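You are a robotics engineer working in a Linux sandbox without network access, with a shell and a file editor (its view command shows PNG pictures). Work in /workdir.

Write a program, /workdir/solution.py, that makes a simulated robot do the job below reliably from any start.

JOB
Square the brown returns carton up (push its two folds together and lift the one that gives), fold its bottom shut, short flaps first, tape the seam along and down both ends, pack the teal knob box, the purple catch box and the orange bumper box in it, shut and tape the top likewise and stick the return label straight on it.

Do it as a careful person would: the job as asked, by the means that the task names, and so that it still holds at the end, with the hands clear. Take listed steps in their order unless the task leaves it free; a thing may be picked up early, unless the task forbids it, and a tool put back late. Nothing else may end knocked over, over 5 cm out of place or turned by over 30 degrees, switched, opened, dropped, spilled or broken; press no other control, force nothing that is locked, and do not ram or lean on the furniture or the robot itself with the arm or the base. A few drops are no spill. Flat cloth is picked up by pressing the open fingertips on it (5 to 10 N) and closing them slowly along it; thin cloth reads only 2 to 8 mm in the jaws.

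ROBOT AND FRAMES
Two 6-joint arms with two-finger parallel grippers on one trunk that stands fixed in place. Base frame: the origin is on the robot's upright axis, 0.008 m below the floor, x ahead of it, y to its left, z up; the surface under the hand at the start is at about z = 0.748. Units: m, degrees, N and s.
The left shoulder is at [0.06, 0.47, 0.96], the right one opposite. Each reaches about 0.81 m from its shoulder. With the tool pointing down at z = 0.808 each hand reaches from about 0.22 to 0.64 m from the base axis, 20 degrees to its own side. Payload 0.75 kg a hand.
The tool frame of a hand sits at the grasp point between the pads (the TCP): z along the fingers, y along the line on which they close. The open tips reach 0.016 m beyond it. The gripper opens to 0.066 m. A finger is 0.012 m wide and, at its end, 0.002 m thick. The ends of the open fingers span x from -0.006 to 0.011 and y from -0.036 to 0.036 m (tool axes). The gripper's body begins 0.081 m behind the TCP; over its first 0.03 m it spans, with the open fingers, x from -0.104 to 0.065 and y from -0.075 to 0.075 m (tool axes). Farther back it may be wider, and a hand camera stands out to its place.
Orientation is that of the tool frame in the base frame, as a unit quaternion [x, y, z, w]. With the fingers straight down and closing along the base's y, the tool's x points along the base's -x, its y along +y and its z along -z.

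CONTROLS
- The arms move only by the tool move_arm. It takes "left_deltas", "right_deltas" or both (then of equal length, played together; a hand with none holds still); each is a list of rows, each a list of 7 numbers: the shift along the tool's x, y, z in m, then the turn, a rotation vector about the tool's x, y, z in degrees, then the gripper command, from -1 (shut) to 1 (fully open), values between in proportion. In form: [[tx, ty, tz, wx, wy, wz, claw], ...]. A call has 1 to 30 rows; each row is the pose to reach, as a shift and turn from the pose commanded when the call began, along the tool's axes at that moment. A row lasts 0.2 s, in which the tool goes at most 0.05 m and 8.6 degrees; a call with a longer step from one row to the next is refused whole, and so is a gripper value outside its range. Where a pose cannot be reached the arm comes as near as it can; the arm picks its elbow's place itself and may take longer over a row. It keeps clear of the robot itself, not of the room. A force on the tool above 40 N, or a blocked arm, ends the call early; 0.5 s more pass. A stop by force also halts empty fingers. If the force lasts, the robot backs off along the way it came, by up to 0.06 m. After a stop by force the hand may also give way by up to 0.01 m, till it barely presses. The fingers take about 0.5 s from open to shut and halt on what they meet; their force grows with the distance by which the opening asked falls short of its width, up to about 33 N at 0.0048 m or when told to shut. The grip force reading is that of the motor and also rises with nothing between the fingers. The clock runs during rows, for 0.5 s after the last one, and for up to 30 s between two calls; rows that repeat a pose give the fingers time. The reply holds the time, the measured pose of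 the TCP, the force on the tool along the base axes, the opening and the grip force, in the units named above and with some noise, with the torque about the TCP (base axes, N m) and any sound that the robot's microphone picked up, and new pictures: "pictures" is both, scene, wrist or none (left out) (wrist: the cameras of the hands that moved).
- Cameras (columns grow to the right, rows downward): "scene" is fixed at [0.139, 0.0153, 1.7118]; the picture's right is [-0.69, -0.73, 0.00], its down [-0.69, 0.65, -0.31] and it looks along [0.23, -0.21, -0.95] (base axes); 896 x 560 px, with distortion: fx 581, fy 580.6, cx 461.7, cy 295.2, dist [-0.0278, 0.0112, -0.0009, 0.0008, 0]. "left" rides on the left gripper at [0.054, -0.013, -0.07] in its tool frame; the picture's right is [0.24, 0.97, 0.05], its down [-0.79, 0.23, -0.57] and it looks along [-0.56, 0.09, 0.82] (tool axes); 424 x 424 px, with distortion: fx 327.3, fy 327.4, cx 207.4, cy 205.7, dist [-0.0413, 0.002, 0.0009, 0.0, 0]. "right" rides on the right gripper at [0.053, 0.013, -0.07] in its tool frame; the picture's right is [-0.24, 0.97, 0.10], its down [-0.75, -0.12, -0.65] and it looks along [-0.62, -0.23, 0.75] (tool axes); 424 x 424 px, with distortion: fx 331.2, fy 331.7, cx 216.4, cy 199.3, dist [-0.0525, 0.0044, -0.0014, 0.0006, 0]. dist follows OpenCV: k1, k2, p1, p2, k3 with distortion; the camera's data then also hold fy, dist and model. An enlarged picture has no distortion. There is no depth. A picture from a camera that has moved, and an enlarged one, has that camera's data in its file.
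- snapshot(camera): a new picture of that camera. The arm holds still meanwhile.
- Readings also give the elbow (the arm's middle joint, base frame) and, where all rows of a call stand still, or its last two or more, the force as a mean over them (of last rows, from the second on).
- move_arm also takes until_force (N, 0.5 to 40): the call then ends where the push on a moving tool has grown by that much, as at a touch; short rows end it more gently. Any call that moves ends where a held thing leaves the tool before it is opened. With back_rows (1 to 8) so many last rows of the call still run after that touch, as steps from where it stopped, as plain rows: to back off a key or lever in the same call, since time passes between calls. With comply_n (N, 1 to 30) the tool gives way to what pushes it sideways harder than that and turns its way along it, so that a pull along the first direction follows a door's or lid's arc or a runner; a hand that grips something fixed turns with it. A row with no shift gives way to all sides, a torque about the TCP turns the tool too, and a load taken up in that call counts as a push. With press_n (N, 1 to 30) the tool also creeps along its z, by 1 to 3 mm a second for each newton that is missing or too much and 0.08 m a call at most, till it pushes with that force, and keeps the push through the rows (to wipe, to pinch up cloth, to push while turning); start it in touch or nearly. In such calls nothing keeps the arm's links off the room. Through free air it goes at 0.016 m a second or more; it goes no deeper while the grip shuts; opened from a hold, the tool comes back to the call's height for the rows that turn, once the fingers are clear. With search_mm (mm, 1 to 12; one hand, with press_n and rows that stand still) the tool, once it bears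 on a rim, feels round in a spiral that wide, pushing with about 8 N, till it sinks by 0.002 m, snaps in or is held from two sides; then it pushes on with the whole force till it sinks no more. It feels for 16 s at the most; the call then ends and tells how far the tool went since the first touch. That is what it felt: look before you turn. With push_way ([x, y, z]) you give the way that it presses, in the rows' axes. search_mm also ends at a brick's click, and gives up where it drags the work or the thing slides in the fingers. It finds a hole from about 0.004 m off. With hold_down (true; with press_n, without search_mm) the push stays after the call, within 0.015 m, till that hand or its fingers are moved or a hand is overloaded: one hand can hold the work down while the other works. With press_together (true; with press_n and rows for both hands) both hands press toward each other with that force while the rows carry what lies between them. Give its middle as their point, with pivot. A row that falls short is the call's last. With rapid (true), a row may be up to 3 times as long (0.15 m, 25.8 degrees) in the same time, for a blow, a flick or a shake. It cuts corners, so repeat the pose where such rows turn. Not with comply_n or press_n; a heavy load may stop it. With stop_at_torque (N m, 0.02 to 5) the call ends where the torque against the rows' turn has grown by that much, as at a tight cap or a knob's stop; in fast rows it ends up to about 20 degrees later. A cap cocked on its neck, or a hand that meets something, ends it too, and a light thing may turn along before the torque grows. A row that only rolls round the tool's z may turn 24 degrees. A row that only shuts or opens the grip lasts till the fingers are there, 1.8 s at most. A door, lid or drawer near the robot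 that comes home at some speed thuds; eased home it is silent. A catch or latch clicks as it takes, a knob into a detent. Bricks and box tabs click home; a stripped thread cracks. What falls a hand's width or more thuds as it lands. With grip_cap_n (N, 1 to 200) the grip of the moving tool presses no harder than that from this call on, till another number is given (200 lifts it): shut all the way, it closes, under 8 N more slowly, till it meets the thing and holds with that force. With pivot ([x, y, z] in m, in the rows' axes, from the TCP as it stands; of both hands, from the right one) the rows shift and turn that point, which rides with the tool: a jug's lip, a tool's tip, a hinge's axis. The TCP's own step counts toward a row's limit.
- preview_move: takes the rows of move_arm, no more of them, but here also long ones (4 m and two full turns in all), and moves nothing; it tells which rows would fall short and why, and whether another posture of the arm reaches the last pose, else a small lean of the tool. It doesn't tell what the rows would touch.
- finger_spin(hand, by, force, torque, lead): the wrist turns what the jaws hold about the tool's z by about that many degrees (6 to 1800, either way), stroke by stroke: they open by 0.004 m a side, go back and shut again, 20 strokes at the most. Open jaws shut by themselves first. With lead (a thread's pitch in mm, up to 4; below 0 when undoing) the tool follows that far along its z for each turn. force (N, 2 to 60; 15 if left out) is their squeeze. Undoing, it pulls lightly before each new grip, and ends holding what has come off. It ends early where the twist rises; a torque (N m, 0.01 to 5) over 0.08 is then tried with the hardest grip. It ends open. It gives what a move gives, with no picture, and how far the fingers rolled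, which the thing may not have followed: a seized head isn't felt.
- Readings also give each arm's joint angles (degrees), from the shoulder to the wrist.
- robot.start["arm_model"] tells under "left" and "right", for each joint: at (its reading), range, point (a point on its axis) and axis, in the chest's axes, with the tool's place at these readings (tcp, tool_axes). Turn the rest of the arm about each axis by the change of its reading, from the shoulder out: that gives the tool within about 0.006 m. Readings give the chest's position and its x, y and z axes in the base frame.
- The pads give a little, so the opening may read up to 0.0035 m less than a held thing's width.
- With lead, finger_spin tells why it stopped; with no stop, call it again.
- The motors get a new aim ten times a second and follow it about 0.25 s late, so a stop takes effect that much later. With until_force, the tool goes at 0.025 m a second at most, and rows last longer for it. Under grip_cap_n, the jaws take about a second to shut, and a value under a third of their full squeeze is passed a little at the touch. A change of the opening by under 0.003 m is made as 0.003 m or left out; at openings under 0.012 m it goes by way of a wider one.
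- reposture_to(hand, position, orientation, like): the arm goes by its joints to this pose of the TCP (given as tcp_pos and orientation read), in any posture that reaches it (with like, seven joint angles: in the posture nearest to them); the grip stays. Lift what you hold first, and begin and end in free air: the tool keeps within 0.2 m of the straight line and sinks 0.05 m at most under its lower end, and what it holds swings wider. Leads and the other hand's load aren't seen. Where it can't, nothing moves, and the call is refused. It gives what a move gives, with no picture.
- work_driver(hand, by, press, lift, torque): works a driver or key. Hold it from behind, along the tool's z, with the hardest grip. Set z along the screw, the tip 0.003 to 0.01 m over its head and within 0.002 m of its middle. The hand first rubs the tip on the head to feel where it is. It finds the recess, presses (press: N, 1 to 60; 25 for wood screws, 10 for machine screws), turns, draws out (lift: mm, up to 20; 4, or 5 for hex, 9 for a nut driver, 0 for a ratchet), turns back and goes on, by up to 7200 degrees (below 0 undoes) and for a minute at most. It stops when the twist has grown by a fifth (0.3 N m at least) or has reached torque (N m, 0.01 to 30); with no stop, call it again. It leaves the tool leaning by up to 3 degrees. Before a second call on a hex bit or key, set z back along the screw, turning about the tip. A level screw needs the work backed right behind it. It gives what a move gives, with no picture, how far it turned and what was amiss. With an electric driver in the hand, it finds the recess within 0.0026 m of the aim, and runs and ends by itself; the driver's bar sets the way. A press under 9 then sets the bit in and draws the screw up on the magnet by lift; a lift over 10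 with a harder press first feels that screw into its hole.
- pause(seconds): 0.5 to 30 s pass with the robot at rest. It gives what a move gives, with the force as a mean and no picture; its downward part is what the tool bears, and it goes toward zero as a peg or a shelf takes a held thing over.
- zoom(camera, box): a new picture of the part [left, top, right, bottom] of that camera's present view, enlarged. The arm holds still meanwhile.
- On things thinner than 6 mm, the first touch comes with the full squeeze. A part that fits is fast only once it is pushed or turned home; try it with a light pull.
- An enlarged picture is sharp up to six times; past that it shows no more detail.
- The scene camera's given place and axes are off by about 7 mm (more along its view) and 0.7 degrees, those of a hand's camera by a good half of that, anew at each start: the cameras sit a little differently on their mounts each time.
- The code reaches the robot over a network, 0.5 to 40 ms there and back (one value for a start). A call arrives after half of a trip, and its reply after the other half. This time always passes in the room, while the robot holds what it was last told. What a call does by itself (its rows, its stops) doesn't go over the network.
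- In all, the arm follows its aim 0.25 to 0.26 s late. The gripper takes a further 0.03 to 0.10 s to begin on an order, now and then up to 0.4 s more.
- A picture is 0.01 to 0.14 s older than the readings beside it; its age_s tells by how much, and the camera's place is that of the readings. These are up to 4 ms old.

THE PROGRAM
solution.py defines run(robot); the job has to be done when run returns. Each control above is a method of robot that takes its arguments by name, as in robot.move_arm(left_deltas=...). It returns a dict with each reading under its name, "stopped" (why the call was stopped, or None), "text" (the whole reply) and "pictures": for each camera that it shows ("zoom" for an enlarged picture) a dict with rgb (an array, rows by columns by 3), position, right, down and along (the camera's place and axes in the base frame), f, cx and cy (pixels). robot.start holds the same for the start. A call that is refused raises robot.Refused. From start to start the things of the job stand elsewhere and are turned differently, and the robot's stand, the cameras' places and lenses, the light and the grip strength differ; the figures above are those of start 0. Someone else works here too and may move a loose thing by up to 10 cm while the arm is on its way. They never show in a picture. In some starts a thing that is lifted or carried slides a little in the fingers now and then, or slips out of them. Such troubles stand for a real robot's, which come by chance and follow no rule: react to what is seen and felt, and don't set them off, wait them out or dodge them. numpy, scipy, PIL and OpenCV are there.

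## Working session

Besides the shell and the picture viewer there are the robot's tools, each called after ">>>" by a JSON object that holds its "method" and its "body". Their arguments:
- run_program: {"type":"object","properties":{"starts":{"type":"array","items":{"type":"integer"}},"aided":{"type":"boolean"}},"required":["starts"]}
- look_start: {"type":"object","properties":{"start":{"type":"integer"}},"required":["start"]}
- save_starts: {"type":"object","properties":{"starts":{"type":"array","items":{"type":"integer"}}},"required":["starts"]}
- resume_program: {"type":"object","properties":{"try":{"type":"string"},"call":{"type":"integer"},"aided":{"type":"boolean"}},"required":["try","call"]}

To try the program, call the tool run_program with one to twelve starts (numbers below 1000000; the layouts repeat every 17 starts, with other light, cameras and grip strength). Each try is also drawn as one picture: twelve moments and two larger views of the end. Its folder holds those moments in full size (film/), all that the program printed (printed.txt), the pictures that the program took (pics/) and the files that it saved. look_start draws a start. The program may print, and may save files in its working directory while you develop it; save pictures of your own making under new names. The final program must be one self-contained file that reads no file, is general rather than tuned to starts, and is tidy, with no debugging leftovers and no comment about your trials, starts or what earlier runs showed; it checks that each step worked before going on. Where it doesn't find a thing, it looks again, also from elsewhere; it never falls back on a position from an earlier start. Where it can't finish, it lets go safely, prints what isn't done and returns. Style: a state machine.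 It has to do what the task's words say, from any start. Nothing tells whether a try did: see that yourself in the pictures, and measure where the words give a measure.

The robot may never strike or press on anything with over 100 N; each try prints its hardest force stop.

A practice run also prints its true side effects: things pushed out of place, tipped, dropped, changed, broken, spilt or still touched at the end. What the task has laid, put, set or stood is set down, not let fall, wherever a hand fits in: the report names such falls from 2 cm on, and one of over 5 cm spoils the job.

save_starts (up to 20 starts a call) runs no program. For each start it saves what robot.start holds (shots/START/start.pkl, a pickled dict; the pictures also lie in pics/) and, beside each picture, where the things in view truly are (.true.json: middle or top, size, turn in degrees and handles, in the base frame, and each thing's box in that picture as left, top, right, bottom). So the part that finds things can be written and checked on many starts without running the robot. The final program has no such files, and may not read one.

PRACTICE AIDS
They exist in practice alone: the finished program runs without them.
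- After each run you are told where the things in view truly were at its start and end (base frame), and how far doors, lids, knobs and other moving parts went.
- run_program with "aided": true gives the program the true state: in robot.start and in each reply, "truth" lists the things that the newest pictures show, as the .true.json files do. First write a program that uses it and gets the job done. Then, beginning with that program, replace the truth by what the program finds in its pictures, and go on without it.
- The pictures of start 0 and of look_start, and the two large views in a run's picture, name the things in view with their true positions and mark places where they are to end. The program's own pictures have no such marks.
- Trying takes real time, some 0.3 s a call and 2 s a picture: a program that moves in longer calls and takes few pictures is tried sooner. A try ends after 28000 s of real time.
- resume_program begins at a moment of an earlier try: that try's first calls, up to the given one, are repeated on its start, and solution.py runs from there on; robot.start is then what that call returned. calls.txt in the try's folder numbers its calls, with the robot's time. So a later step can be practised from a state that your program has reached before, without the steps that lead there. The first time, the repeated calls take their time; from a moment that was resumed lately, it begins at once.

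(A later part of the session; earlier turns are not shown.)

```bash
cd /workdir && cat src/p7_carton.py
```

```text
# ---------------------------------------------------------------- opening the carton

SHEET = Slab(HALF_WIDTH * X, np.eye(3), vec(HALF_WIDTH + HALF_LENGTH, HALF_HEIGHT + FLAP, 0.015))
LEFT_OF_SHEET = Slab(-HALF_LENGTH * X, np.eye(3), vec(0.055, HALF_HEIGHT + FLAP, 0.045))


def folds(params, corner):
    """The lying carton's low left fold and its right one, at a corner angle."""
    origin, axes = pose_of(params)
    low = origin + axes @ vec(-HALF_LENGTH, 0, BOARD)
    return low, low + 2 * axes @ vec(HALF_LENGTH + HALF_WIDTH * cos(corner), 0, HALF_WIDTH * sin(corner))


def slid(params, by):
    return np.r_[params[:2] + by[:2], params[2:]]


def squeeze_path(hand, params, offset, swing, pitch):
    """Down beside a fold, then against it and along with it as the carton opens."""
    along, across = heading(params[2]), heading(params[2] + 90)
    path = []
    for corner, force in ((2, 0), (2, 12), (8, 13), (18, 11), (30, 8), (45, 5.5), (60, 4), (72, 3.5), (84, 3)):
        low, high = folds(params, corner)
        push = force * unit(high - low)
        if hand == LEFT:
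            place = low + offset * across - (0.002 + BOARD * sin(corner)) * along - 0.002 * Z
            path.append(Waypoint(place, aim(params[2] + swing, pitch, -90), SHUT, push * (1, 1, 0) - Z))
        else:
            axes = aim(params[2] + 180 + swing, pitch + corner / 10)
            path.append(Waypoint(high + offset * across + 0.001 * Z + 0.003 * axes[:, 0], axes, -0.4, -push))
    beside = moved(path[0], 0.006 * along * (-1 if hand == LEFT else 1))
    return [moved(beside, 0.1 * Z), moved(beside, 0.03 * Z), beside] + path


def best_squeeze(mover, params, ignore=()):
    """Paths for both hands with the flat carton at a place, and how easy they are."""
    styles = {LEFT: itertools.product((0, -0.025, 0.025), (0, 15), (62, 54, 46)),
              RIGHT: itertools.product((0, -0.025, 0.025), (0,), (66,))}
    paths, eases = {}, {}
    for hand in HANDS:
        paths[hand], eases[hand] = easiest(
            (squeeze_path(hand, params, *style) for style in styles[hand]),
            lambda path: mover.ease(hand, path[2::3], (FLAT, CARTON, TABLE, *ignore)))
    return paths, min(eases.values())


def place_to_open(bench):
    """The flat carton's parameters at the nearest place where both hands get at its folds."""
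    params = bench.things[FLAT].params

    def room(by, slab):
        return bench.room([placed(slab, *pose_of(slid(params, by)))], (GUN, LABEL, GUIDE))

    def rate(by):
        if by.any() and (params[0] + by[0] < bench.edge + 0.09
                         or min(room(share * by, SHEET) for share in (0.5, 1)) < min(room(NOUGHT, SHEET), 0.006)):
            return -9
        return min(best_squeeze(bench.mover, slid(params, by), BOXES)[1],
                   1 + room(by, LEFT_OF_SHEET) / 0.01 - 2) + 0.3 * (not by.any())

    shifts = [length * heading(way) for length in (0.015, 0.03, 0.05, 0.07, 0.1, 0.13) for way in range(270, -90, -20)]
    return slid(params, easiest([NOUGHT] + shifts, rate)[0])


def drag_flat(bench, goal):
    """The open right fingertips press on the flat carton and slide it."""
    flat = bench.things[FLAT]

    def drag_path(pitch):
        origin, axes = flat.pose
        by = pose_of(goal)[0] - origin
        place = origin + axes @ vec(HALF_WIDTH, 0, FOLD_HEIGHT + BOARD)
        down = Waypoint(place, aim(bearing(RIGHT, place), pitch), OPEN, -8 * Z)
        return [moved(down, 0.1 * Z), moved(down, 0.005 * Z), down, down._replace(force=3 * unit(by) - 8 * Z),
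                Waypoint(place + by, down.axes, OPEN, 3 * unit(by) - 8 * Z), moved(down, by), moved(down, by + 0.06 * Z)]

    bench.mover.go(0.06, **bench.approach(FLAT, lambda: {RIGHT: easiest(
        map(drag_path, (80, 90, 100, 65)), lambda path: bench.mover.ease(RIGHT, path, (FLAT, TABLE)))[0]}))
    flat.params = goal
    bench.note(FLAT)


def pop_open(bench):
    """Pushes the two folds together and lifts the right one; leaves the tube lying."""
    mover = bench.mover
    paths = bench.approach(FLAT, lambda: best_squeeze(mover, bench.things[FLAT].params)[0])
    mover.go(0.08, **{hand: path[1:3] for hand, path in paths.items()})
    for i in range(3, 12):
        mover.go(0.04, **{hand: path[i:i + 1] for hand, path in paths.items()})
        TRACE(mover, bench, i in (3, 4, 6, 11))
    params = bench.things[FLAT].params
    along = heading(params[2])
    start = paths[RIGHT][-1]

    def held(corner, push, down):
        return Waypoint(start.place + folds(params, corner)[1] - folds(params, 84)[1], start.axes, start.claw,
                        -push * along - down * Z)

    mover.go(right=[held(84, 3, 9)])
    mover.go(left=[moved(paths[LEFT][-1], by) for by in (0.01 * Z - 0.004 * along, 0.07 * Z - 0.03 * along, 0.15 * Z - 0.14 * along)])
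    TRACE(mover, bench, True)
    for step in ((95, 3, 9), (105, 2.5, 7), (115, 2, 5), (125, 2, 4), (136, 2, 4)):
        mover.go(0.05, right=[held(*step)])
        TRACE(mover, bench, step[0] in (115, 136))
    mover.wait(20)
    mover.go(0.05, right=[held(120, 1.5, 2), held(105, 1, 1), held(90, 0, 0), held(78, 0, 0)])
    mover.shift(right=0.05 * Z + 0.02 * along)
    bench.note(CARTON, Carton(LYING, np.r_[params[:4], 88, 0, 0, 0, 0]))
    del mover.obstacles[FLAT]
    bench.look(CARTON, step_back=True, corners=range(20, 110, 5))


# ---------------------------------------------------------------- carrying and turning it

# For the posture that the carton is brought into: how hard it is clamped, and how far from the
# middles of its end walls, in its axes as it then stands.
CLAMP_FORCE = {BOTTOM_UP: 4.5, UPRIGHT: 6}
CLAMP_OFFSET = {BOTTOM_UP: 0.02 * Y, UPRIGHT: 0.008 * Z}


def fingers_on(point, flat, wish, slant, reach=0.0):
    """A hand's pose on a face, leaning from the axes `flat` toward the direction wished for.

    Only the pads have a hold, so it leans freely about their edge, by up to `slant`, but hardly
    across it. Of fingers opened to `reach` on each side, the leading one stays on the face.
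    """
    x, y, z = wish @ flat
    about_edge = np.clip(-math.degrees(math.atan2(y, z)), -slant, slant)
    axes = flat @ turn(0, about_edge) @ turn(1, np.clip(math.degrees(math.asin(x)), -11, 11))
    finger = np.sign(about_edge) * (reach + 0.001) * Y
    return point + flat @ finger - axes @ (finger + PAD_MIDDLE), axes


def clamp_path(hand, carton, goal, pitch, roll, spin):
    """The way of a hand that bears on an end wall while the carton is lifted, rolled and set down.

    The hand rolls by `spin` from `roll`. The left one is open and drives the roll with both fingers.
    """
    offset, reach = CLAMP_OFFSET[goal.posture], 0.028 * (hand == LEFT)
    high = vec(*goal.centre[:2], goal.params[3] + 0.18)
    stations = [(carton.centre, carton.yaw, 0, 40), (vec(*carton.centre[:2], high[2] - 0.02), carton.yaw, 0, 40)]
    rolling_yaw = min(carton.yaw, -55)
    stations += [(high, rolling_yaw, share, 40 * (hand == RIGHT)) for share in np.linspace(0, 1, 9)]
    stations += [(high, (rolling_yaw + goal.yaw) / 2, 1, 25), (high - 0.02 * Z, goal.yaw, 1, 40),
                 (goal.centre + 0.002 * Z, goal.yaw, 1, 40)]
    path = []
    for centre, yaw, share, slant in stations:
        facing = yaw + 180 * (hand == RIGHT)
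        rolled = turn(2, yaw) @ turn(0, (share - 1) * carton.roll_to(goal))
        point = centre - (END_FACE + 0.002) * heading(facing) + rolled @ offset
        wish = aim(facing if hand == LEFT else 90, pitch)[:, 2]
        place, axes = fingers_on(point, aim(facing, 0, roll + share * spin), wish, slant, reach)
        path.append(Waypoint(place, axes, claw_for(2 * reach), CLAMP_FORCE[goal.posture] * heading(facing)))
    first, last = (moved(waypoint, -0.02 * unit(waypoint.force)) for waypoint in (path[0], path[-1]))
    return [moved(first, 0.07 * Z - 0.02 * unit(path[0].force)), first, moved(path[0], NOUGHT), *path,
            moved(path[-1], NOUGHT), last, moved(last, 0.05 * Z - 0.01 * unit(path[-1].force))]


def best_clamp(mover, carton, goal, ignore=()):
    spin = carton.roll_to(goal)
    styles = {LEFT: itertools.product((30, 42, 18), [carton.posture - 90 if spin == -90 else 90], [spin]),
              RIGHT: itertools.product((35, 45, 25), (90, -90, 50, -50, 130, -130), [-spin * (spin == -90)])}
    paths, eases = {}, {}
    for hand in HANDS:
        paths[hand], eases[hand] = easiest((clamp_path(hand, carton, goal, *style) for style in styles[hand]),
                                           lambda path: mover.ease(hand, path, (FLAT, CARTON, *ignore)))
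    return paths, min(eases.values())


def carry(bench, goal):
    """Takes the carton between both hands and sets it down as `goal` stands."""
    paths = bench.approach(CARTON, lambda: best_clamp(bench.mover, bench.things[CARTON], goal)[0])
    for speed, part in ((0.08, slice(1, 2)), (0.04, slice(2, 4)), (0.08, slice(4, 6)), (0.08, slice(6, 10)), (0.08, slice(10, 14)), (0.08, slice(14, -4)),
                        (0.05, slice(-4, -3)), (0.06, slice(-3, None))):
        bench.mover.go(speed, **{hand: path[part] for hand, path in paths.items()})
        TRACE(bench.mover, bench, part.start not in (1, -3))
    bench.note(CARTON, goal)
    return bench.look(CARTON, step_back=True)


# ---------------------------------------------------------------- folding its flaps

def fold_path(carton, side, sense, lean):
    """The shut fingertips press on a flap's edge, draw it inward and end on its face."""
    hinge, axes = carton.hinge(side)
    out = axes[:, 0]
    hand = frame(lean * out - Z, sense * axes[:, 1])
    start = carton.flaps[side]
    path = []
    for angle in [start, *np.linspace(start, 95, 10)]:
        radius = np.interp(angle, (30, 60), (FLAP, FLAP - 0.014))
        place = hinge + radius * (cos(angle) * Z - sin(angle) * out) + sin(angle) * BOARD / 2 * Z
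        place = place + np.interp(angle, (20, 50), (0, 0.005)) * out - 0.003 * hand[:, 0]
        force = -np.interp(angle, (15, 50), (7, 3.5)) * Z - np.interp(angle - start, (0, 10, 40), (0, 1.5, 0.5)) * out
        path.append(Waypoint(place, hand, SHUT, force * bool(path)))
    return [moved(path[0], 0.03 * Z), *path, moved(path[-1], 0.03 * Z + 0.015 * out), moved(path[-1], 0.1 * Z + 0.04 * out)]


def crease_path(carton, side):
    """The open fingers go down astride an end wall and pinch its flap against it."""
    hinge, axes = carton.hinge(side)
    out = axes[:, 0]
    hand = frame(0.27 * out + 0.2 * carton.across - Z, -carton.along)
    middle = hinge - 0.014 * out + 0.025 * carton.across
    down = [Waypoint(middle + height * Z + outward * out, hand, claw) for height, outward, claw in
            ((0.1, 0, OPEN), (0.04, 0, OPEN), (-0.02, 0, OPEN), (-0.03, 0, 0.4), (-0.038, 0.003, 0.1))]
    return down + [down[-1]._replace(claw=-0.35)] * 12 + down[-2::-1]


def best_fold(mover, carton, side):
    styles = itertools.product((0, 0.2, -0.2, 0.35, -0.35), (1, -1))
    return easiest((fold_path(carton, side, sense, lean) for lean, sense in styles),
                   lambda path: mover.ease(RIGHT, path[::2], (FLAT, CARTON)))


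def fold_flap(bench, side):
    path = bench.approach(CARTON, lambda: {RIGHT: best_fold(bench.mover, bench.things[CARTON], side)[0]})[RIGHT]
    for part in (path[:3], path[3:6], path[6:12], path[12:]):
        bench.mover.go(0.05, 2, right=part)
        TRACE(bench.mover, bench, True, bench.things[CARTON].top())
    bench.note(CARTON, bench.things[CARTON].with_flaps([side], 50))


def crease_flap(bench, side):
    bench.mover.go(0.05, **bench.approach(CARTON, lambda: {RIGHT: crease_path(bench.things[CARTON], side)}))
    bench.note(CARTON, bench.things[CARTON].with_flaps([side], 92))
```

```bash
cd /workdir && cat src/p1_geometry.py src/p2_motion.py
```

```text
"""Erects, tapes, packs and labels the returns carton with two arms.

Lengths are in metres, angles in degrees and forces in newtons, all in the base frame.
A hand's pose is (place of its fingertips, rotation matrix); a waypoint adds the claw command.
"""
import enum
import functools
import itertools
import math
from collections import namedtuple

import cv2
import numpy as np
from scipy.optimize import least_squares
from scipy.sparse import coo_matrix
from scipy.sparse.csgraph import connected_components, dijkstra
from scipy.spatial.transform import Rotation


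class Setback(Exception):
    """A step did not have the effect that it should have."""


# ---------------------------------------------------------------- geometry

X, Y, Z = np.eye(3)
Slab = namedtuple("Slab", "centre axes half")


def vec(*values):
    return np.array(values, float)


def unit(v):
    return v / np.linalg.norm(v, axis=-1, keepdims=True)


def sin(angle):
    return np.sin(np.radians(angle))


def cos(angle):
    return np.cos(np.radians(angle))


def wrap(angle, period=360):
    return (angle + period / 2) % period - period / 2


def heading(azimuth):
    return vec(cos(azimuth), sin(azimuth), 0)


def azimuth_of(v):
    return math.degrees(math.atan2(v[1], v[0]))


def turn(axis, angle):
    """Rotation about the x (0), y (1) or z (2) axis; an array of angles gives a stack."""
    i, j = (axis + 1) % 3, (axis + 2) % 3
    matrix = np.zeros(np.shape(angle) + (3, 3))
    matrix[..., axis, axis] = 1
    matrix[..., i, i] = matrix[..., j, j] = cos(angle)
    matrix[..., j, i] = sin(angle)
    matrix[..., i, j] = -matrix[..., j, i]
    return matrix


def to_vector(matrix):
    return Rotation.from_matrix(matrix).as_rotvec(degrees=True)


def to_matrix(vector):
    return Rotation.from_rotvec(vector, degrees=True).as_matrix()


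def angle_between(first, second):
    return math.degrees(math.acos(np.clip((np.sum(first * second) - 1) / 2, -1, 1)))


def aim(azimuth, pitch, roll=0):
    """Fingers toward an azimuth, `pitch` below level; without roll they close horizontally."""
    return turn(2, azimuth) @ turn(1, 90 + pitch) @ turn(2, roll)


def frame(along, closing):
    """Fingers along one direction, closing as nearly as possible along another."""
    z = unit(along)
    y = unit(closing - z * (closing @ z))
    return np.column_stack([np.cross(y, z), y, z])


def distance_to(slab, points):
    """Signed distance from points to a slab."""
    beyond = np.abs((points - slab.centre) @ slab.axes) - slab.half
    return np.linalg.norm(np.maximum(beyond, 0), axis=-1) + np.minimum(beyond.max(-1), 0)


# ---------------------------------------------------------------- arm model

LEFT, RIGHT = HANDS = ("left", "right")
SHOULDER = {LEFT: vec(0.06, 0.47, 0.96), RIGHT: vec(0.06, -0.47, 0.96)}
MIRROR = {LEFT: vec(-1, 1, 1, -1, 1, -1), RIGHT: np.ones(6)}
UPPER_ARM = vec(0.05955, 0, 0.3)
FOREARM = 0.3
HAND_LENGTH = 0.2157
TIPS_PAST_TCP = 0.016
PAD_MIDDLE = vec(0.003, 0, 0)
CAMERA_PLACE = vec(0.054, 0, -0.086)
JOINT_LOW = vec(-170, -100, 42, -174, -102, -174)
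JOINT_HIGH = vec(170, 68, 172, 174, 123, 174)
JOINT_STIFFNESS = vec(43, 265, 227, 78, 37, 10.4)  # N m per radian
SHOULDER_PLATE = Slab(vec(-0.12, 0, 0.73), np.eye(3), vec(0.3, 0.62, 0.105))

# Balls (x, y, z, radius) that cover the hand, in its axes and from its fingertips.
FINGER_BALLS = np.array([(0.002, 0.002, -0.007, 0.007), (0, 0.007, -0.024, 0.012),
                         (0, 0.012, -0.046, 0.018), (0, 0.012, -0.072, 0.026)])
BODY_BALLS = np.array([(0, y, -0.106, 0.026) for y in (-0.053, -0.02, 0.02, 0.053)]
                      + [(0, 0, z, 0.038) for z in (-0.145, -0.18, -0.216)]
                      + [(0.05, 0, -0.098, 0.022), (-0.05, 0, -0.145, 0.028),
                         (-0.098, 0, -0.138, 0.035)])
NO_BALLS = np.zeros((0, 4))


def chain(hand, q):
    """Elbow, wrist, forearm axes and hand axes for joint angles (or a stack of them)."""
    base = turn(2, q[..., 0])
    elbow = SHOULDER[hand] + base @ turn(1, q[..., 1]) @ UPPER_ARM
    forearm = base @ turn(1, q[..., 1] + q[..., 2] - 90)
    axes = forearm @ turn(0, q[..., 3]) @ turn(1, q[..., 4]) @ turn(0, q[..., 5]) @ turn(1, 90)
    return elbow, elbow + FOREARM * forearm[..., 0], forearm, axes


def forward(hand, q):
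    _, wrist, _, axes = chain(hand, q)
    return wrist + HAND_LENGTH * axes[..., 2], axes


def inverse(hand, place, axes):
    """Joint angles for a pose; out of reach, those of the stretched arm."""
    wrist = place - HAND_LENGTH * axes[:, 2] - SHOULDER[hand]
    upper, span = np.linalg.norm(UPPER_ARM), np.linalg.norm(wrist)
    kink = math.degrees(math.atan2(UPPER_ARM[0], UPPER_ARM[2]))

    def corner(a, b, opposite):
        return math.degrees(math.acos(np.clip((a * a + b * b - opposite ** 2) / (2 * a * b), -1, 1)))

    waist = azimuth_of(wrist)
    shoulder = math.degrees(math.acos(wrist[2] / span)) - corner(upper, span, FOREARM) - kink
    elbow = 180 - corner(upper, FOREARM, span) + kink
    rest = (turn(2, waist) @ turn(1, shoulder + elbow - 90)).T @ axes @ turn(1, -90)
    wrist_angles = np.degrees([math.atan2(rest[1, 0], -rest[2, 0]),
                               math.acos(np.clip(rest[0, 0], -1, 1)),
                               math.atan2(rest[0, 1], rest[0, 2])])
    return vec(waist, shoulder, elbow, *wrist_angles)


def other_wrist(q):
    """The joint angles that give the same pose with the wrist bent the other way."""
    return wrap(q * (1, 1, 1, 1, -1, 1) + (0, 0, 0, 180, 0, 180))


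def nearest(q, like):
    ways = like + wrap(np.array([q, other_wrist(q)]) - like)
    return ways[abs(ways - like).sum(1).argmin()]


def deflection(hand, q, point, force):
    """How far the soft joints must be aimed beyond q to exert a force at a point."""
    elbow, wrist, forearm, axes = chain(hand, q)
    directions = np.array([Z, forearm[:, 1], forearm[:, 1], forearm[:, 0],
                           forearm @ turn(0, q[3]) @ Y, axes[:, 2]])
    origins = np.array([SHOULDER[hand], SHOULDER[hand], elbow, wrist, wrist, wrist])
    return np.degrees(np.cross(directions, point - origins) @ force / JOINT_STIFFNESS)


def friction_lead(q, sense):
    """How far the joints must be aimed beyond q against their sag and friction."""
    forearm = turn(1, q[1] + q[2] - 90) @ turn(0, q[3])
    fingers = forearm @ turn(1, q[4]) @ X
    hand = 0.15 * np.cross(Z, fingers)
    elbow = 0.6 * forearm[0, 0] + 0.15 * fingers[0]
    load = vec(0, sin(q[1] + 11.2) + elbow, elbow, hand @ forearm[:, 0], hand @ forearm[:, 1], 0)
    friction = vec(0.13, 0.15, 0.25, 0.27, 0.3, 0.19) + vec(0, 0.61, 0.42, 0, 0, 0) * abs(load)
    return sense * friction - vec(0, 0.94, 0.66, 3.3, 2.3, 0) * load


def hand_balls(claw):
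    finger = FINGER_BALLS + vec(0, 0.0165 * (claw + 1), 0, 0)
    return np.vstack([finger, finger * vec(1, -1, 1, 1), BODY_BALLS])


def arm_balls(hand, q, claw, cargo=NO_BALLS):
    """Centres and radii of balls that cover an arm and what it holds."""
    elbow, wrist, _, axes = chain(hand, q)
    elbow, wrist = elbow[..., None, :], wrist[..., None, :]
    local = np.vstack([hand_balls(claw), cargo])
    share = np.linspace(0, 0.85, 6)[:, None]
    centres = [wrist + (local[:, :3] + HAND_LENGTH * Z) @ np.swapaxes(axes, -1, -2),
               elbow + share * (wrist - elbow), elbow + share * (SHOULDER[hand] - elbow)]
    return np.concatenate(centres, -2), np.r_[local[:, 3], [0.042] * 6, [0.06] * 6]


# ---------------------------------------------------------------- motion

ROW_TIME = 0.2
JOINT_STEP = vec(5, 4.5, 6, 10, 8, 10)  # degrees per row through free air
SAFE_GAP = 0.03
NOUGHT = np.zeros(3)
OPEN, SHUT = 1.0, -1.0

# Where a hand's fingertips are to be, how it is turned, its claw and the force that it exerts.
Waypoint = namedtuple("Waypoint", "place axes claw force", defaults=[NOUGHT])

# What a hand holds: its name and weight and, in the hand's axes, its covering balls, its centre
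# of mass, the point with which it presses and a direction that must not come to point downward.
Cargo = namedtuple("Cargo", "name weight balls centre nose upside", defaults=[NOUGHT] * 3)
EMPTY = Cargo(None, 0, NO_BALLS)


def moved(waypoint, by):
    """The waypoint shifted and relieved of its force."""
    return Waypoint(waypoint.place + by, waypoint.axes, waypoint.claw)


def line(start, end, count):
    """Evenly spaced waypoints after `start` and up to `end`."""
    shares = np.arange(1, count + 1)[:, None] / count
    turns = start.axes @ to_matrix(shares * to_vector(start.axes.T @ end.axes))
    return [Waypoint(start.place + share * (end.place - start.place), axes, end.claw,
                     start.force + share * (end.force - start.force)) for share, axes in zip(shares, turns)]


def rows_needed(start, end, speed):
    return math.ceil(max(np.linalg.norm(end.place - start.place) / (speed * ROW_TIME),
                         np.linalg.norm(end.force - start.force) / 2, angle_between(start.axes, end.axes) / 6, 1))


def claw_for(opening):
    return min(opening / 0.033 - 1, OPEN)


class Arm:
    """One arm: its calibration, what it was last told and what it holds."""

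    def __init__(self, hand):
        self.hand = hand
        self.offset = np.zeros(6)  # true joint angles less the read ones
        self.mount = np.zeros(6)  # shift and turn of its camera from the stated place
        self.sense = np.zeros(6)  # the way each joint last moved
        self.claw, self.force = OPEN, NOUGHT
        self.cargo = EMPTY
        self.q = None  # true joint angles that it is meant to have
        self.sent = None  # TCP pose that the robot holds as its command

    @property
    def pose(self):
        return forward(self.hand, self.q)

    @property
    def waypoint(self):
        return Waypoint(*self.pose, self.claw, self.force)

    def margin(self, q):
        """Degrees left to the nearest joint limit."""
        read = q - self.offset
        return np.minimum(read - JOINT_LOW, JOINT_HIGH - read).min(-1)

    def follow(self, q, path):
        """The joint angles at each of some closely spaced waypoints, going on from q."""
        return [q := nearest(inverse(self.hand, waypoint.place, waypoint.axes), q) for waypoint in path]

    def postures(self, path):
        """The joint angles at each waypoint, with the wrist bent the way that suits the whole path."""
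        q = [inverse(self.hand, path[0].place, path[0].axes)]
        for start, end in zip(path, path[1:]):
            q += self.follow(q[-1], [end])
            if abs(q[-1][3] - q[-2][3]) > 30 or q[-1][4] * q[-2][4] < 0:
                q[-1] = self.follow(q[-2], line(start, end, rows_needed(start, end, 0.07)))[-1]
        q = np.array(q)
        other = other_wrist(q[0]) + (q - q[0]) * (1, 1, 1, 1, -1, 1)
        return max(q, other, key=lambda way: min(self.margin(way).min(), 30) - abs(way[0] - self.q).sum() / 60)

    def balls(self, q=None, claw=None):
        return arm_balls(self.hand, self.q if q is None else q,
                         self.claw if claw is None else claw, self.cargo.balls)

    def strained(self):
        """The joint angles to aim at, so that the soft joints bear the cargo and exert the force."""
        place, axes = self.pose
        return (self.q + deflection(self.hand, self.q, place + axes @ self.cargo.centre, self.cargo.weight * Z)
                + deflection(self.hand, self.q, place + axes @ self.cargo.nose, self.force))

    def rows(self, steps):
        """Rows for move_arm that bring the arm truly to each (q, claw, force) in turn."""
        origin, origin_axes = self.sent
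        rows = []
        for step in steps:
            before = self.strained()
            self.q, self.claw, self.force = step
            self.sense = np.clip(self.sense + (self.strained() - before) / 0.3, -1, 1)
            place, axes = forward(self.hand, self.strained() + friction_lead(self.q, self.sense) - self.offset)
            self.sent = place - TIPS_PAST_TCP * axes[:, 2], axes
            shift = (self.sent[0] - origin) @ origin_axes
            rows.append([float(v) for v in (*shift, *to_vector(origin_axes.T @ axes), self.claw)])
        return rows


class Mover:
    """Moves both arms, along straight lines or on planned paths round the known obstacles."""

    def __init__(self, robot):
        self.robot = robot
        self.reading = robot.start
        self.arms = {hand: Arm(hand) for hand in HANDS}
        self.obstacles = {"shoulder plate": [SHOULDER_PLATE]}
        self.sounds = []

    def read_pose(self, hand):
        axes = Rotation.from_quat(self.reading[hand + "_orientation"]).as_matrix()
        return vec(*self.reading[hand + "_tcp_pos"]), axes

    def read_joints(self, hand):
        place, axes = self.read_pose(hand)
        return nearest(inverse(hand, place + TIPS_PAST_TCP * axes[:, 2], axes),
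                       MIRROR[hand] * np.delete(self.reading[hand + "_joint angles"], 2))

    def true_joints(self, hand):
        return self.read_joints(hand) + self.arms[hand].offset

    def true_pose(self, hand):
        return forward(hand, self.true_joints(hand))

    def opening(self, hand):
        return self.reading[hand + "_gripper_width"]

    def adopt(self, hand):
        """Takes the measured pose as the commanded one, as the robot does after a stop."""
        arm = self.arms[hand]
        arm.sent, arm.q = self.read_pose(hand), self.true_joints(hand)
        arm.sense, arm.force = np.zeros(6), NOUGHT

    def anchor(self, hand):
        """Commands the present pose outright, so that later rows have a known origin."""
        self.adopt(hand)
        self.reading = self.robot.reposture_to(
            hand=hand, position=list(self.reading[hand + "_tcp_pos"]),
            orientation=list(self.reading[hand + "_orientation"]),
            like=list(self.reading[hand + "_joint angles"]))

    def play(self, steps, hold=1, **options):
        """Plays a list of (q, claw, force) for each hand named, one row apiece."""
        length = max(map(len, steps.values())) + hold
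        steps = {hand: s + s[-1:] * (length - len(s)) for hand, s in steps.items()}
        for first in range(0, length, 30):
            rows = {hand + "_deltas": self.arms[hand].rows(s[first:first + 30])
                    for hand, s in steps.items()}
            self.reading = self.robot.move_arm(**rows, **options)
            self.sounds += str(self.reading.get("heard") or "").replace(",", " ").split()
            if self.reading["stopped"]:
                for hand in steps:
                    self.adopt(hand)
                raise Setback(f"the move was stopped: {self.reading['stopped']}")
            if any("out of reach" in key for key in self.reading):
                for hand in steps:
                    self.anchor(hand)
                raise Setback("a move fell short")
        for hand in steps:
            self.arms[hand].q = nearest(self.arms[hand].q, self.true_joints(hand))

    def go(self, speed=0.12, hold=1, **paths):
        """Takes each hand named along straight lines through its waypoints, in step."""
        lines = {hand: [self.arms[hand].waypoint] for hand in paths}
        for ends in zip(*paths.values()):
            count = max(rows_needed(lines[hand][-1], end, speed) for hand, end in zip(paths, ends))
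            for hand, end in zip(paths, ends):
                lines[hand] += line(lines[hand][-1], end, count)
        joints = {hand: np.array(self.arms[hand].follow(self.arms[hand].q, lines[hand])) for hand in paths}
        splits = np.ceil(np.max([abs(np.diff(q, axis=0)).max(1) for q in joints.values()], axis=0) / 10 + 1e-6)
        steps = {}
        for hand, q in joints.items():
            margins = self.arms[hand].margin(q)
            if margins.min() < min(margins[0] - 0.5, 0):
                LOG("reach", hand, q[margins.argmin()], margins.argmin(), len(q))
                raise Setback(f"a move is beyond the {hand} arm's reach")
            steps[hand] = [(part, waypoint.claw, waypoint.force)
                           for start, end, waypoint, split in zip(q, q[1:], lines[hand][1:], splits)
                           for part in np.linspace(start, end, int(split) + 1)[1:]]
        self.play(steps, hold)

    def shift(self, speed=0.12, hold=1, **shifts):
        self.go(speed, hold, **{hand: [moved(self.arms[hand].waypoint, by)] for hand, by in shifts.items()})

    def grip(self, hand, claw, hold=3, **options):
        self.play({hand: [(self.arms[hand].q, claw, self.arms[hand].force)]}, hold, **options)

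    def wait(self, seconds):
        self.reading = self.robot.pause(seconds=seconds)

    def clearance(self, hand, q, claw=None, ignore=(), other_q=None):
        """Least gap to the obstacles, and to the other arm unless "arm" is to be ignored."""
        centres, radii = self.arms[hand].balls(q, claw)
        gaps = [(distance_to(slab, centres) - radii).min(-1)
                for name, slabs in self.obstacles.items() if name not in ignore for slab in slabs]
        column = Slab(SHOULDER[hand] - 0.06 * Z, np.eye(3), vec(0.06, 0.06, 0.1))
        gaps.append((distance_to(column, centres) - radii)[..., :-12].min(-1))
        if "arm" not in ignore:
            others, other_radii = self.arms[LEFT if hand == RIGHT else RIGHT].balls(other_q)
            apart = np.linalg.norm(centres[..., None, :] - others[..., None, :, :], axis=-1)
            gaps.append((apart - radii[:, None] - other_radii).min((-1, -2)))
        return np.min(gaps, axis=0)

    def ease(self, hand, path, ignore=()):
        """How easily a hand passes through waypoints: 1 with ample room, below 0 not at all."""
        q = self.arms[hand].postures(path)
        gaps = self.clearance(hand, q, max(waypoint.claw for waypoint in path), ("arm", *ignore))
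        return min((self.arms[hand].margin(q).min() - 1) / 8, (q[:, 2].min() - 48) / 12,
                   0.45 + abs(q[:, 4]).min() / 50, gaps.min() / 0.015, 1)

    def plan(self, hand, goal, claw, other_q):
        """Joint angles, row by row, of a short free path through a roadmap of random postures."""
        arm = self.arms[hand]
        ends = np.array([arm.q, goal])
        end_gaps = self.clearance(hand, ends, claw, other_q=other_q) - 0.004

        def rows_apart(a, b):
            return np.linalg.norm((a[:, None] - b) / JOINT_STEP, axis=-1)

        def free(q):
            wanted = np.minimum((end_gaps + 0.004 * rows_apart(q, ends)).min(1), SAFE_GAP)
            upright = (forward(hand, q)[1] @ arm.cargo.upside)[:, 2] > -0.2
            return upright & (self.clearance(hand, q, claw, other_q=other_q) > wanted)

        random = np.random.default_rng(0)
        for count, spread in ((0, 0), (120, 3), (300, 5), (600, 7)):
            nodes = (arm.q + random.uniform(-0.2, 1.2, (count, 1)).clip(0, 1) * (goal - arm.q)
                     + random.normal(size=(count, 6)) * random.uniform(0, spread, (count, 1)) * JOINT_STEP)
            nodes = np.vstack([ends, nodes])
            nodes = nodes[(np.arange(count + 2) < 2) | (arm.margin(nodes) > 3) & free(nodes)]
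            lengths = rows_apart(nodes, nodes)
            costs = lengths + 1 + 0.02 * lengths ** 2
            checked = set()
            for _ in range(250):
                before = dijkstra(costs, indices=1, return_predecessors=True)[1]
                if before[0] < 0:
                    break
                route = [0]
                while route[-1] != 1:
                    route.append(before[route[-1]])
                for a, b in set(zip(route, route[1:])) - checked:
                    if not free(np.linspace(nodes[a], nodes[b], int(2 * lengths[a, b]) + 3)[1:-1]).all():
                        costs[a, b] = costs[b, a] = np.inf
                        break
                    checked.add((a, b))
                else:
                    return self.paced(hand, nodes[route])
        raise Setback(f"there is no free path for the {hand} arm")

    @staticmethod
    def paced(hand, corners):
        """Spreads rows over a path in joint space, easing in and out."""
        q = np.vstack([np.linspace(a, b, 40) for a, b in zip(corners, corners[1:])])
        places, axes = forward(hand, q)
        effort = np.max([np.linalg.norm(np.diff(places, axis=0), axis=1) / 0.036,
                         [angle_between(a, b) / 6.5 for a, b in zip(axes, axes[1:])],
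                         abs(np.diff(q, axis=0) / JOINT_STEP).max(1)], axis=0)
        done = np.r_[0, np.cumsum(effort + 1e-9)]
        pace = np.r_[0.4, np.ones(math.ceil(done[-1]) - 1), 0.5, 0.2]
        marks = np.cumsum(pace) / pace.sum() * done[-1]
        return np.column_stack([np.interp(marks, done, joint) for joint in q.T])

    def travel(self, hold=1, **paths):
        """Takes each hand named to the start of its path on a free route; both at once where that is safe."""
        routes = {}
        for hand, path in paths.items():
            arm = self.arms[hand]
            goal = arm.postures(path)[0]
            if arm.margin(goal) < 0:
                LOG("reach", hand, goal)
                raise Setback(f"a place is beyond the {hand} arm's reach")
            other_q = next(iter(routes.values()))[-1] if routes else None
            routes[hand] = self.plan(hand, goal, max(path[0].claw, arm.claw), other_q)
        steps = {hand: [(q, paths[hand][0].claw, NOUGHT) for q in route] for hand, route in routes.items()}
        if len(routes) == 2:
            rows = np.arange(max(map(len, routes.values())))
            left, right = (routes[hand].take(rows, axis=0, mode="clip") for hand in HANDS)
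            gaps = self.clearance(LEFT, left, ignore=self.obstacles, other_q=right)
            if gaps.min() < min(SAFE_GAP, gaps[0], gaps[-1]):
                first = next(iter(paths))
                self.play({first: steps.pop(first)}, 0)
        self.play(steps, hold)
```

```bash
cd /workdir && cat src/p6_bench.py src/p9c_job.py src/harness.py exp/dev.py build.sh
```

```text
# ---------------------------------------------------------------- the opened carton

CARTON, TABLE = "carton", "table"
LYING, BOTTOM_UP, UPRIGHT = 90, 0, 180  # its postures, by its roll about its length
FAR_END, LEFT_SIDE, NEAR_END, RIGHT_SIDE = SIDES = range(4)  # a quarter turn apart
SHORT_FLAPS, LONG_FLAPS = [FAR_END, NEAR_END], [LEFT_SIDE, RIGHT_SIDE]
END_FACE = HALF_LENGTH + BOARD


class Carton:
    """The opened carton: x, y, yaw, table height, corner angle and its four upper flaps' angles.

    While it lies on a long wall, x and y are those of that wall's middle.
    """

    def __init__(self, posture, params):
        self.posture, self.params = posture, params
        self.yaw, self.corner, self.flaps = params[2], params[4], params[5:]
        self.along, self.across = heading(self.yaw), heading(self.yaw + 90)
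        self.centre, self.axes = pose_of(params)
        if posture == LYING:
            self.axes = self.axes @ turn(0, 90)
            self.centre += BOARD * Z + HALF_WIDTH * self.axes @ heading(self.corner)
        else:
            self.centre += (HALF_HEIGHT + BOARD / 2 + FLAP * (posture == BOTTOM_UP)) * Z

    def with_flaps(self, sides, angle):
        return Carton(self.posture, np.r_[self.params[:5], np.where(np.isin(SIDES, sides), angle, self.flaps)])

    def roll_to(self, other):
        return wrap(other.posture - self.posture)

    def top(self, along=0.0, across=0.0, up=0.0):
        """A point, from the middle of the upper face as it is when shut."""
        return self.centre + self.axes @ vec(along, across, up + HALF_HEIGHT + BOARD / 2)

    @property
    def footprint(self):
        """The space that it takes up when standing, with some to spare."""
        return Slab(self.centre, self.axes, vec(END_FACE + 0.02, HALF_WIDTH + 0.02, 0.2))

    def hinge(self, side):
        """The middle of an upper flap's crease, and axes whose x points out of the carton."""
        if side in LONG_FLAPS:
            middle, axes, height = HALF_WIDTH * heading(self.corner + 90 * side - 90), turn(2, 90 * side), HALF_HEIGHT
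        else:
            middle, axes = HALF_LENGTH * heading(90 * side), turn(2, self.corner + 90 * side - 90)
            height = HALF_HEIGHT - BOARD
        return self.centre + self.axes @ (middle + axes @ vec(BOARD / 2, 0, height)), self.axes @ axes

    def outline(self):
        parts = []
        for side in SIDES:
            hinge, axes = self.hinge(side)
            short = side in SHORT_FLAPS
            length, height, count = (HALF_WIDTH, HALF_HEIGHT - BOARD, 5) if short else (HALF_LENGTH, HALF_HEIGHT, 7)
            flap, bent = vec(BOARD / 2, length - BOARD * short, FLAP / 2), axes @ turn(1, -self.flaps[side])
            wall = Slab(hinge - height * axes[:, 2], axes, vec(BOARD / 2, length, height))
            parts += [slab_outline(wall, (0, count * (self.posture == UPRIGHT), 4)),
                      slab_outline(Slab(hinge + FLAP / 2 * bent[:, 2], bent, flap), (0, count, 3))]
            if self.posture != UPRIGHT:
                parts.append(slab_outline(Slab(hinge - (2 * height + FLAP / 2) * axes[:, 2], axes, flap), (0, count, 3)))
        return assemble(parts)

    @property
    def slabs(self):
        return self.outline.slabs

    def sighted(self, views, others, flaps=(), corners=()):
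        """The carton as the views show it, or None; the flaps named may be at any angle."""
        fitter = Fitter(lambda params: Carton(self.posture, params).outline, views, others)
        leeway = vec(0.01, 0.01, 4, 0, 3, *[3 * (self.posture != LYING)] * 4)

        def swept(params, index, values):
            return fitter.search([np.r_[params[:index], value, params[index + 1:]] for value in values], blur=0.002)[0]

        def settled(params):
            for side in flaps:
                params = swept(params, 5 + side, range(-12, 115, 3))
            return fitter.refine(params, leeway)

        starts = [np.r_[self.params[:4], corner, self.flaps] for corner in corners or [self.corner]]
        near = settled(fitter.locate(starts, leeway, 0.03, (-5, 0, 5), 0.005, 2))
        far = fitter.locate([near], leeway, 0.14, range(-36, 37, 4), 0.008, 2)
        if fitter.support(far) > 1.15 * fitter.support(near):
            near = settled(far)
        LOG("carton", near, fitter.support(near), fitter.support(far))
        return Carton(self.posture, near) if fitter.support(near) > 0.15 else None


# ---------------------------------------------------------------- the bench

SURVEY_JOINTS = {
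    LEFT: [(-60, 15, 107, 77, 42, 29), (-53, 12, 93, 13, 60, -63), (-40, 9, 110, -44, 31, -23),
           (-14, -10, 139, -84, 29, -105), (-31, 29, 60, -59, 60, -119), (-17, 28, 62, -53, 76, -13),
           (-10, 2, 114, -37, 82, -2)],
    RIGHT: [(22, -23, 142, -52, 29, -72), (51, 25, 97, -82, 75, -54), (41, 18, 89, -9, 61, 67),
            (14, 14, 78, 45, 61, 120), (35, 24, 72, 16, 67, 33), (5, 20, 81, 59, 87, -2),
            (10, -30, 150, 78, 39, -5)]}


def block(low, high):
    return Slab((vec(*low) + high) / 2, np.eye(3), (vec(*high) - low) / 2)


def easiest(choices, rate):
    """The first choice that rates as easy, else the best one; with its rating."""
    best = None, -np.inf
    for choice in choices:
        best = max(best, (choice, rate(choice)), key=lambda pair: pair[1])
        if best[1] >= 0.6:
            break
    return best


def bearing(hand, point):
    """The azimuth of a point from a hand's shoulder."""
    return azimuth_of(point - SHOULDER[hand])


class Bench:
    """What is known of the table and the things on it, and the looking that keeps it true."""

    def __init__(self, mover):
        self.mover, self.eyes = mover, Eyes(mover)
        self.things = things_of_the_job()
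        self.table = self.edge = self.own_area = None
        self.survey_views = []
        mover.obstacles["unknown"] = [block((0.1, -1, 0), (1.3, 1, 0.86)), block((0.6, -1, 0), (1.3, 1, 1))]

    def others(self, name):
        return [slab for other in self.things if other != name for slab in self.mover.obstacles.get(other, [])]

    def room(self, slabs, names):
        """The least gap between some slabs and the things named."""
        points = np.vstack([self.things[name].outline.points for name in names])
        return min(distance_to(slab, points).min() for slab in slabs)

    def note(self, name, thing=None):
        """Records where a thing now is."""
        self.things[name] = thing or self.things[name]
        self.mover.obstacles[name] = self.things[name].slabs

    def survey(self):
        """Looks at the table from all round, calibrates the arms and cameras and finds the things."""
        views = self.survey_views
        aside = 8 * sin(5 * len(views)) * vec(1, 0, 0, 0, 0, 1)
        for pair in zip(*SURVEY_JOINTS.values()):
            self.mover.travel(hold=2, **{h: [Waypoint(*forward(h, aside + q), OPEN)] for h, q in zip(HANDS, pair)})
            views += [self.eyes.wrist(hand) for hand in HANDS]
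        self.park()
        views += [self.eyes.scene(vec(0.47, y, 0.75), 0.29) for y in (0.22, -0.1, -0.42)]
        self.table = table_height(self.eyes.calibrate(views))
        DUMP("survey", views)
        for name, thing in self.things.items():
            thing.params = None
            if not thing.find(views, self.table, self.others(name)):
                raise Setback(f"the {name} was not found")
            self.note(name)
        foot, facing = self.things[GUIDE].pose
        self.edge = min(table_edge(views, self.table, self.others(GUN)), foot[0] - 0.33)
        corners = np.vstack([thing.outline.points[:, :2] for thing in self.things.values()])
        self.own_area = cv2.convexHull(corners.astype(np.float32))
        border = max(self.things[name].params[1] for name in BOXES) + 0.06
        self.mover.obstacles[TABLE] = [block((0.15, -1, 0), (1.3, 1, self.table))]
        self.mover.obstacles["unknown"] = [
            placed(Slab(LEAFLET.centre - 0.05 * LEAFLET.axes[:, 2], LEAFLET.axes, vec(0.15, 0.25, 0.05)), foot, facing),
            block((0.15, border, 0), (1.3, 1, self.table + 0.03)),
            block(self.things[LABEL].pose[0] + (-0.03, 0.08, 0), (1.3, 1, self.table + 0.08)),
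            block(foot + (-0.05, 0.55, 0), (1.3, 1, self.table + 0.27)),
            block((foot[0] + 0.2, -1, 0), (1.3, 1, self.table + 0.3))]
        views.clear()

    def park(self, hands=HANDS):
        """Folds arms back to where they hide least of the table from the scene camera."""
        spots = level_grid((0.28, -0.6), (0.76, 0.36), 0.75, 0.05)
        goals = {}
        for hand in hands:
            arm = self.mover.arms[hand]
            choices = [vec(waist * MIRROR[hand][0], -35, 125, 0, 80, 0) for waist in range(0, -121, -20)]
            q = min(choices, key=lambda q: behind_balls(self.eyes.overview.place, spots, *arm.balls(q)).sum())
            goals[hand] = [Waypoint(*forward(hand, q), arm.claw)]
        self.mover.travel(**goals)

    def watch(self, target, hands=HANDS, aside=0):
        """Draws hands back to where their cameras show a place and they hardly hide it."""
        around = target + level_grid((-0.12, -0.12), (0.13, 0.13), 0, 0.04)
        goals = {}
        for hand in hands:
            arm = self.mover.arms[hand]

            def cost(waypoint):
                q = inverse(hand, waypoint.place, waypoint.axes)
                hidden = behind_balls(self.eyes.overview.place, around, *arm.balls(q)).mean()
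                return 2 * hidden + abs((q - arm.q) / JOINT_STEP).max() / 60 - self.mover.ease(hand, [waypoint])

            choices = []
            for swing, pitch, distance in itertools.product((-35, -15, 5, 25), (36, 48, 60), (0.3, 0.4, 0.5)):
                azimuth = bearing(hand, target) - MIRROR[hand][0] * (swing + aside)
                axes = aim(azimuth, pitch + 34)
                choices.append(Waypoint(target - distance * aim(azimuth, pitch)[:, 2] - axes @ CAMERA_PLACE, axes, OPEN))
            goals[hand] = [min(choices, key=cost)]
        self.mover.travel(hold=2, **goals)

    def look(self, name, hands=HANDS, step_back=False, **loose):
        """Sees where a thing now is; where the present views fail, from other places."""
        thing = self.things[name]
        middle = thing.top() if name == CARTON else np.mean([slab.centre for slab in thing.slabs], axis=0)
        free = [hand for hand in HANDS if self.mover.arms[hand].cargo is EMPTY]
        for attempt in range(step_back, 4):
            if attempt > step_back:
                hands = free
            if attempt and hands:
                self.watch(middle, hands, 20 * (attempt == 3))
            views = [self.eyes.scene(middle, 0.3 if name in (FLAT, CARTON, GUN) else 0.2)]
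            views += [self.eyes.wrist(hand) for hand in hands]
            DUMP(name.split()[0], views, thing=thing.params, posture=getattr(thing, "posture", None), others=self.others(name), loose=loose)
            if name == CARTON:
                found = thing.sighted(views, self.others(name), **loose)
            else:
                found = thing.find(views, self.table, self.others(name)) and thing
            if found:
                self.note(name, found)
                return found
        raise Setback(f"the {name} was not found")

    def approach(self, name, plan):
        """Brings the hands to the start of a plan, made anew as long as the thing is seen to have moved.

        `plan` gives a list of waypoints for each hand; the last such plan is returned.
        """
        paths = plan()
        for _ in range(4):
            self.mover.travel(hold=2, **paths)
            self.look(name, [hand for hand in paths if self.mover.arms[hand].cargo is EMPTY])
            paths = plan()
            here = {hand: self.mover.arms[hand].waypoint for hand in paths}
            if all(np.linalg.norm(path[0].place - here[hand].place) < 0.02
                   and angle_between(path[0].axes, here[hand].axes) < 12 for hand, path in paths.items()):
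                return paths
        raise Setback(f"the {name} does not stay in one place")


# ---------------------------------------------------------------- the job

class State(enum.Enum):
    SURVEY = "finding the things"
    MAKE_ROOM = "making room to work"
    OPEN_UP = "opening the carton"
    SQUARE = "squaring the carton up"
    STAND_UP = "standing the carton bottom up"
    FOLD_SHORT = "folding the short flaps"
    FOLD_LONG = "folding the long flaps"
    TAKE_GUN = "taking the tape gun"
    TAPE = "taping the seam"
    RETURN_GUN = "putting the tape gun back"
    TURN_OVER = "turning the carton over"
    PACK = "packing the boxes"
    TAKE_LABEL = "taking the label"
    STICK_LABEL = "sticking the label on"
    WITHDRAW = "drawing the hands back"
    DONE = "done"


class Job:
    """The state machine. Each state has a method of its name that returns the next state."""

    def __init__(self, robot):
        self.mover = Mover(robot)
        self.bench = Bench(self.mover)
        self.packed = []

    @property
    def carton(self):
        return self.bench.things[CARTON]

    def set_up(self, posture):
        goal = work_spot(self.bench, posture)
        LOG("spot", goal.params[:4])
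        clear_boxes(self.bench, [goal.footprint])
        carry(self.bench, goal)

    def survey(self):
        for hand in HANDS:
            self.mover.anchor(hand)
        self.bench.survey()
        LOG("edge", self.bench.edge)
        return State.MAKE_ROOM

    def make_room(self):
        bench = self.bench
        goal = place_to_open(bench)
        LOG("drag", (goal - bench.things[FLAT].params)[:2])
        clear_boxes(bench, [placed(slab, *pose_of(goal)) for slab in (SHEET, LEFT_OF_SHEET)])
        if np.linalg.norm(goal - bench.things[FLAT].params) > 0.01:
            drag_flat(bench, goal)
        return State.OPEN_UP

    def open_up(self):
        pop_open(self.bench)
        return State.SQUARE

    def square(self):
        if abs(self.carton.corner - 90) > 10:
            raise Setback("the carton is not square")
        return State.STAND_UP

    def stand_up(self):
        self.set_up(BOTTOM_UP)
        return State.FOLD_SHORT

    def fold_short(self):
        for side in SHORT_FLAPS:
            fold_flap(self.bench, side)
            crease_flap(self.bench, side)
        self.bench.look(CARTON, flaps=SHORT_FLAPS)
        return State.FOLD_LONG

    def fold_long(self):
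        for side in LONG_FLAPS:
            fold_flap(self.bench, side)
        self.bench.look(CARTON, flaps=LONG_FLAPS)
        return State.TAKE_GUN

    def take_gun(self):
        take_gun(self.bench)
        return State.TAPE

    def tape(self):
        tape_seam(self.bench)
        return State.RETURN_GUN

    def return_gun(self):
        return_gun(self.bench)
        return State.TURN_OVER if self.carton.posture == BOTTOM_UP else State.TAKE_LABEL

    def turn_over(self):
        self.set_up(UPRIGHT)
        return State.PACK

    def pack(self):
        name = BOXES[len(self.packed)]
        pack_box(self.bench, self.bench.things[name])
        self.packed.append(name)
        return State.PACK if len(self.packed) < len(BOXES) else State.FOLD_SHORT

    def take_label(self):
        take_label(self.bench)
        return State.STICK_LABEL

    def stick_label(self):
        stick_label(self.bench)
        return State.WITHDRAW

    def withdraw(self):
        self.bench.park()
        return State.DONE




# ======== DEV HARNESS
import pickle, time, json, traceback, base64, zlib, io
np.set_printoptions(precision=3, suppress=True, linewidth=220)
_log = open('log.txt', 'w'); _T = {'t': 0, 'n': 0, 'truth': {}, 'views': 0, 'w0': time.time()}
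def LOG(*a):
    _log.write(f"[{_T['n']} {_T['t']:.0f}] " + ' '.join(f'{x:.3g}' if isinstance(x, (float, np.floating)) else '(' + ' '.join(f'{v:.3f}' if abs(v) < 2 and v else f'{v:.0f}' for v in x.ravel()) + ')' if isinstance(x, np.ndarray) else str(x) for x in a) + (TELL(a) if a[0] in ('carton', 'find', 'T') else '') + '\n'); _log.flush()
def TELL(a):
    T = _T['truth']; o = []
    if a[0] == 'find':
        t = T.get({FLAT: 'c', GUN: 'red tape gun'}.get(a[1], a[1]))
        return f" | {t['centre']} {t['yaw']}" if t else ''
    for k, t in T.items():
        if 'now' in t and k[:2] == 'c ' and abs(t['now']) > 1.5 and 'back wall' not in k: o.append(''.join(w[0] for w in k.split()[1:3]).upper() + f"={t['now']:.0f}")
        elif k == 'c': o.append(f"{t['centre']} y{t['yaw']} t{t['tilt']}")
    return ' | ' + ' '.join(sorted(o)) if o else ''
def TRACE(mover, bench, shot=False, at=None):
    e = [((mover.true_pose(h)[0] - mover.arms[h].pose[0]) * 1000).round() + 0.0 for h in HANDS]
    if shot: bench.eyes.scene((mover.true_pose(LEFT)[0] + mover.true_pose(RIGHT)[0]) / 2 if at is None else at, 0.25)
    LOG('T' if shot else 't', 'err', *[x.astype(int).tolist() for x in e])
class Spy:
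    def __init__(s, r):
        s._r = r; s.Refused = r.Refused; s.start = r.start; s.note(r.start)
    def note(s, r):
        _T['t'] = r.get('time_s', _T['t'])
        if r.get('truth'): _T['truth'] = {**_T['truth'], **{t['name'].replace('brown returns carton', 'c').strip(): t for t in r['truth']}}
        if 'left_tcp_pos' in r:
            with open('readings.txt', 'a') as f: f.write(json.dumps([_T['n']] + [r.get(h + k) for h in HANDS for k in ('_tcp_pos', '_force', '_gripper_width')], default=list) + '\n')
        ex = {k: v for k, v in r.items() if not k.startswith(('left_', 'right_', 'chest')) and 'allow' not in k and 'taken' not in k and 'times;' not in k and k not in ('text', 'pictures', 'truth', 'time_s', 'arm_model', 'stops so far') and v is not None}
        if ex: LOG('  !!', ex)
        return r
    def __getattr__(s, name):
        def call(**k):
            _T['n'] += 1
            if name in ('move_arm', 'pause'): _T['truth'] = {}
            return s.note(getattr(s._r, name)(**k))
        return call
def DUMP(tag, views, **extra):
    out = []
    for v in views:
        d = dict(v.__dict__); d['fields'] = {}; d['rgb'] = cv2.imencode('.png', v.rgb)[1]; out.append(d)
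    if 'others' in extra: extra['others'] = [tuple(s) for s in extra['others']]
    pickle.dump((out, extra), open(f"look_{_T['n']:03d}_{tag}.pkl", 'wb'))
_view = Eyes.view
def _view2(s, *a):
    v = _view(s, *a); v.truth = _T['truth']; return v
Eyes.view = _view2
class _P(pickle.Pickler):
    def persistent_id(s, o):
        if isinstance(o, Spy): return ('robot',)
        if o is EMPTY: return ('g', 'EMPTY')
        if isinstance(o, type) and globals().get(o.__name__) is o: return ('g', o.__name__)
        if isinstance(o, Thing): return ('thing', o.name, o.params)
        if isinstance(o, np.ndarray) and o.dtype == np.uint8: return ('img', o.shape)
class _U(pickle.Unpickler):
    def persistent_load(s, k):
        if k[0] == 'robot': return s.robot
        if k[0] == 'g': return globals()[k[1]]
        if k[0] == 'img': return np.zeros(k[1], np.uint8)
        t = things_of_the_job()[k[1]]; t.params = k[2]; return t
def SAVE(tag, obj):
    with open(f"state_{_T['n']:03d}.pkl", 'wb') as f: _P(f).dump((_T['n'], tag, obj))
    LOG('==== STATE', tag)
def RESTORE(robot):
    u = _U(io.BytesIO(zlib.decompress(base64.b64decode(STATE)))); u.robot = robot; _T['n'], tag, obj = u.load(); return tag, obj
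def SPOT(*a): pass
def run(robot):
    robot = Spy(robot)
    if STATE: tag, job = RESTORE(robot); state = State[tag]
    else: job, state = Job(robot), State.SURVEY
    try:
        while True:
            SAVE(state.name, job)
            if state.name in (STOP, 'DONE'): break
            state = getattr(job, state.name.lower())()
    except Exception as e:
        LOG('FAIL', ' < '.join(f.name + ':' + str(f.lineno) for f in traceback.extract_tb(e.__traceback__)[::-1]), repr(e)); job.bench.eyes.scene(vec(0.42, -0.15, 0.8), 0.4); LOG('T')
#!/bin/bash
# build.sh STOPSTATE [state.pkl] [extra.py] -> solution.py (dev)
cd /workdir; cat src/p?_*.py src/p9?_*.py src/harness.py > solution.py
python3 -c "
import sys,zlib,base64
print('STATE =', repr(base64.b64encode(zlib.compress(open(sys.argv[1],'rb').read()))) if len(sys.argv)>1 and sys.argv[1]!='-' else None)" $2 >> solution.py
echo "STOP = '$1'" >> solution.py
cat exp/dev.py $3 >> solution.py; python3 -m py_compile solution.py
```

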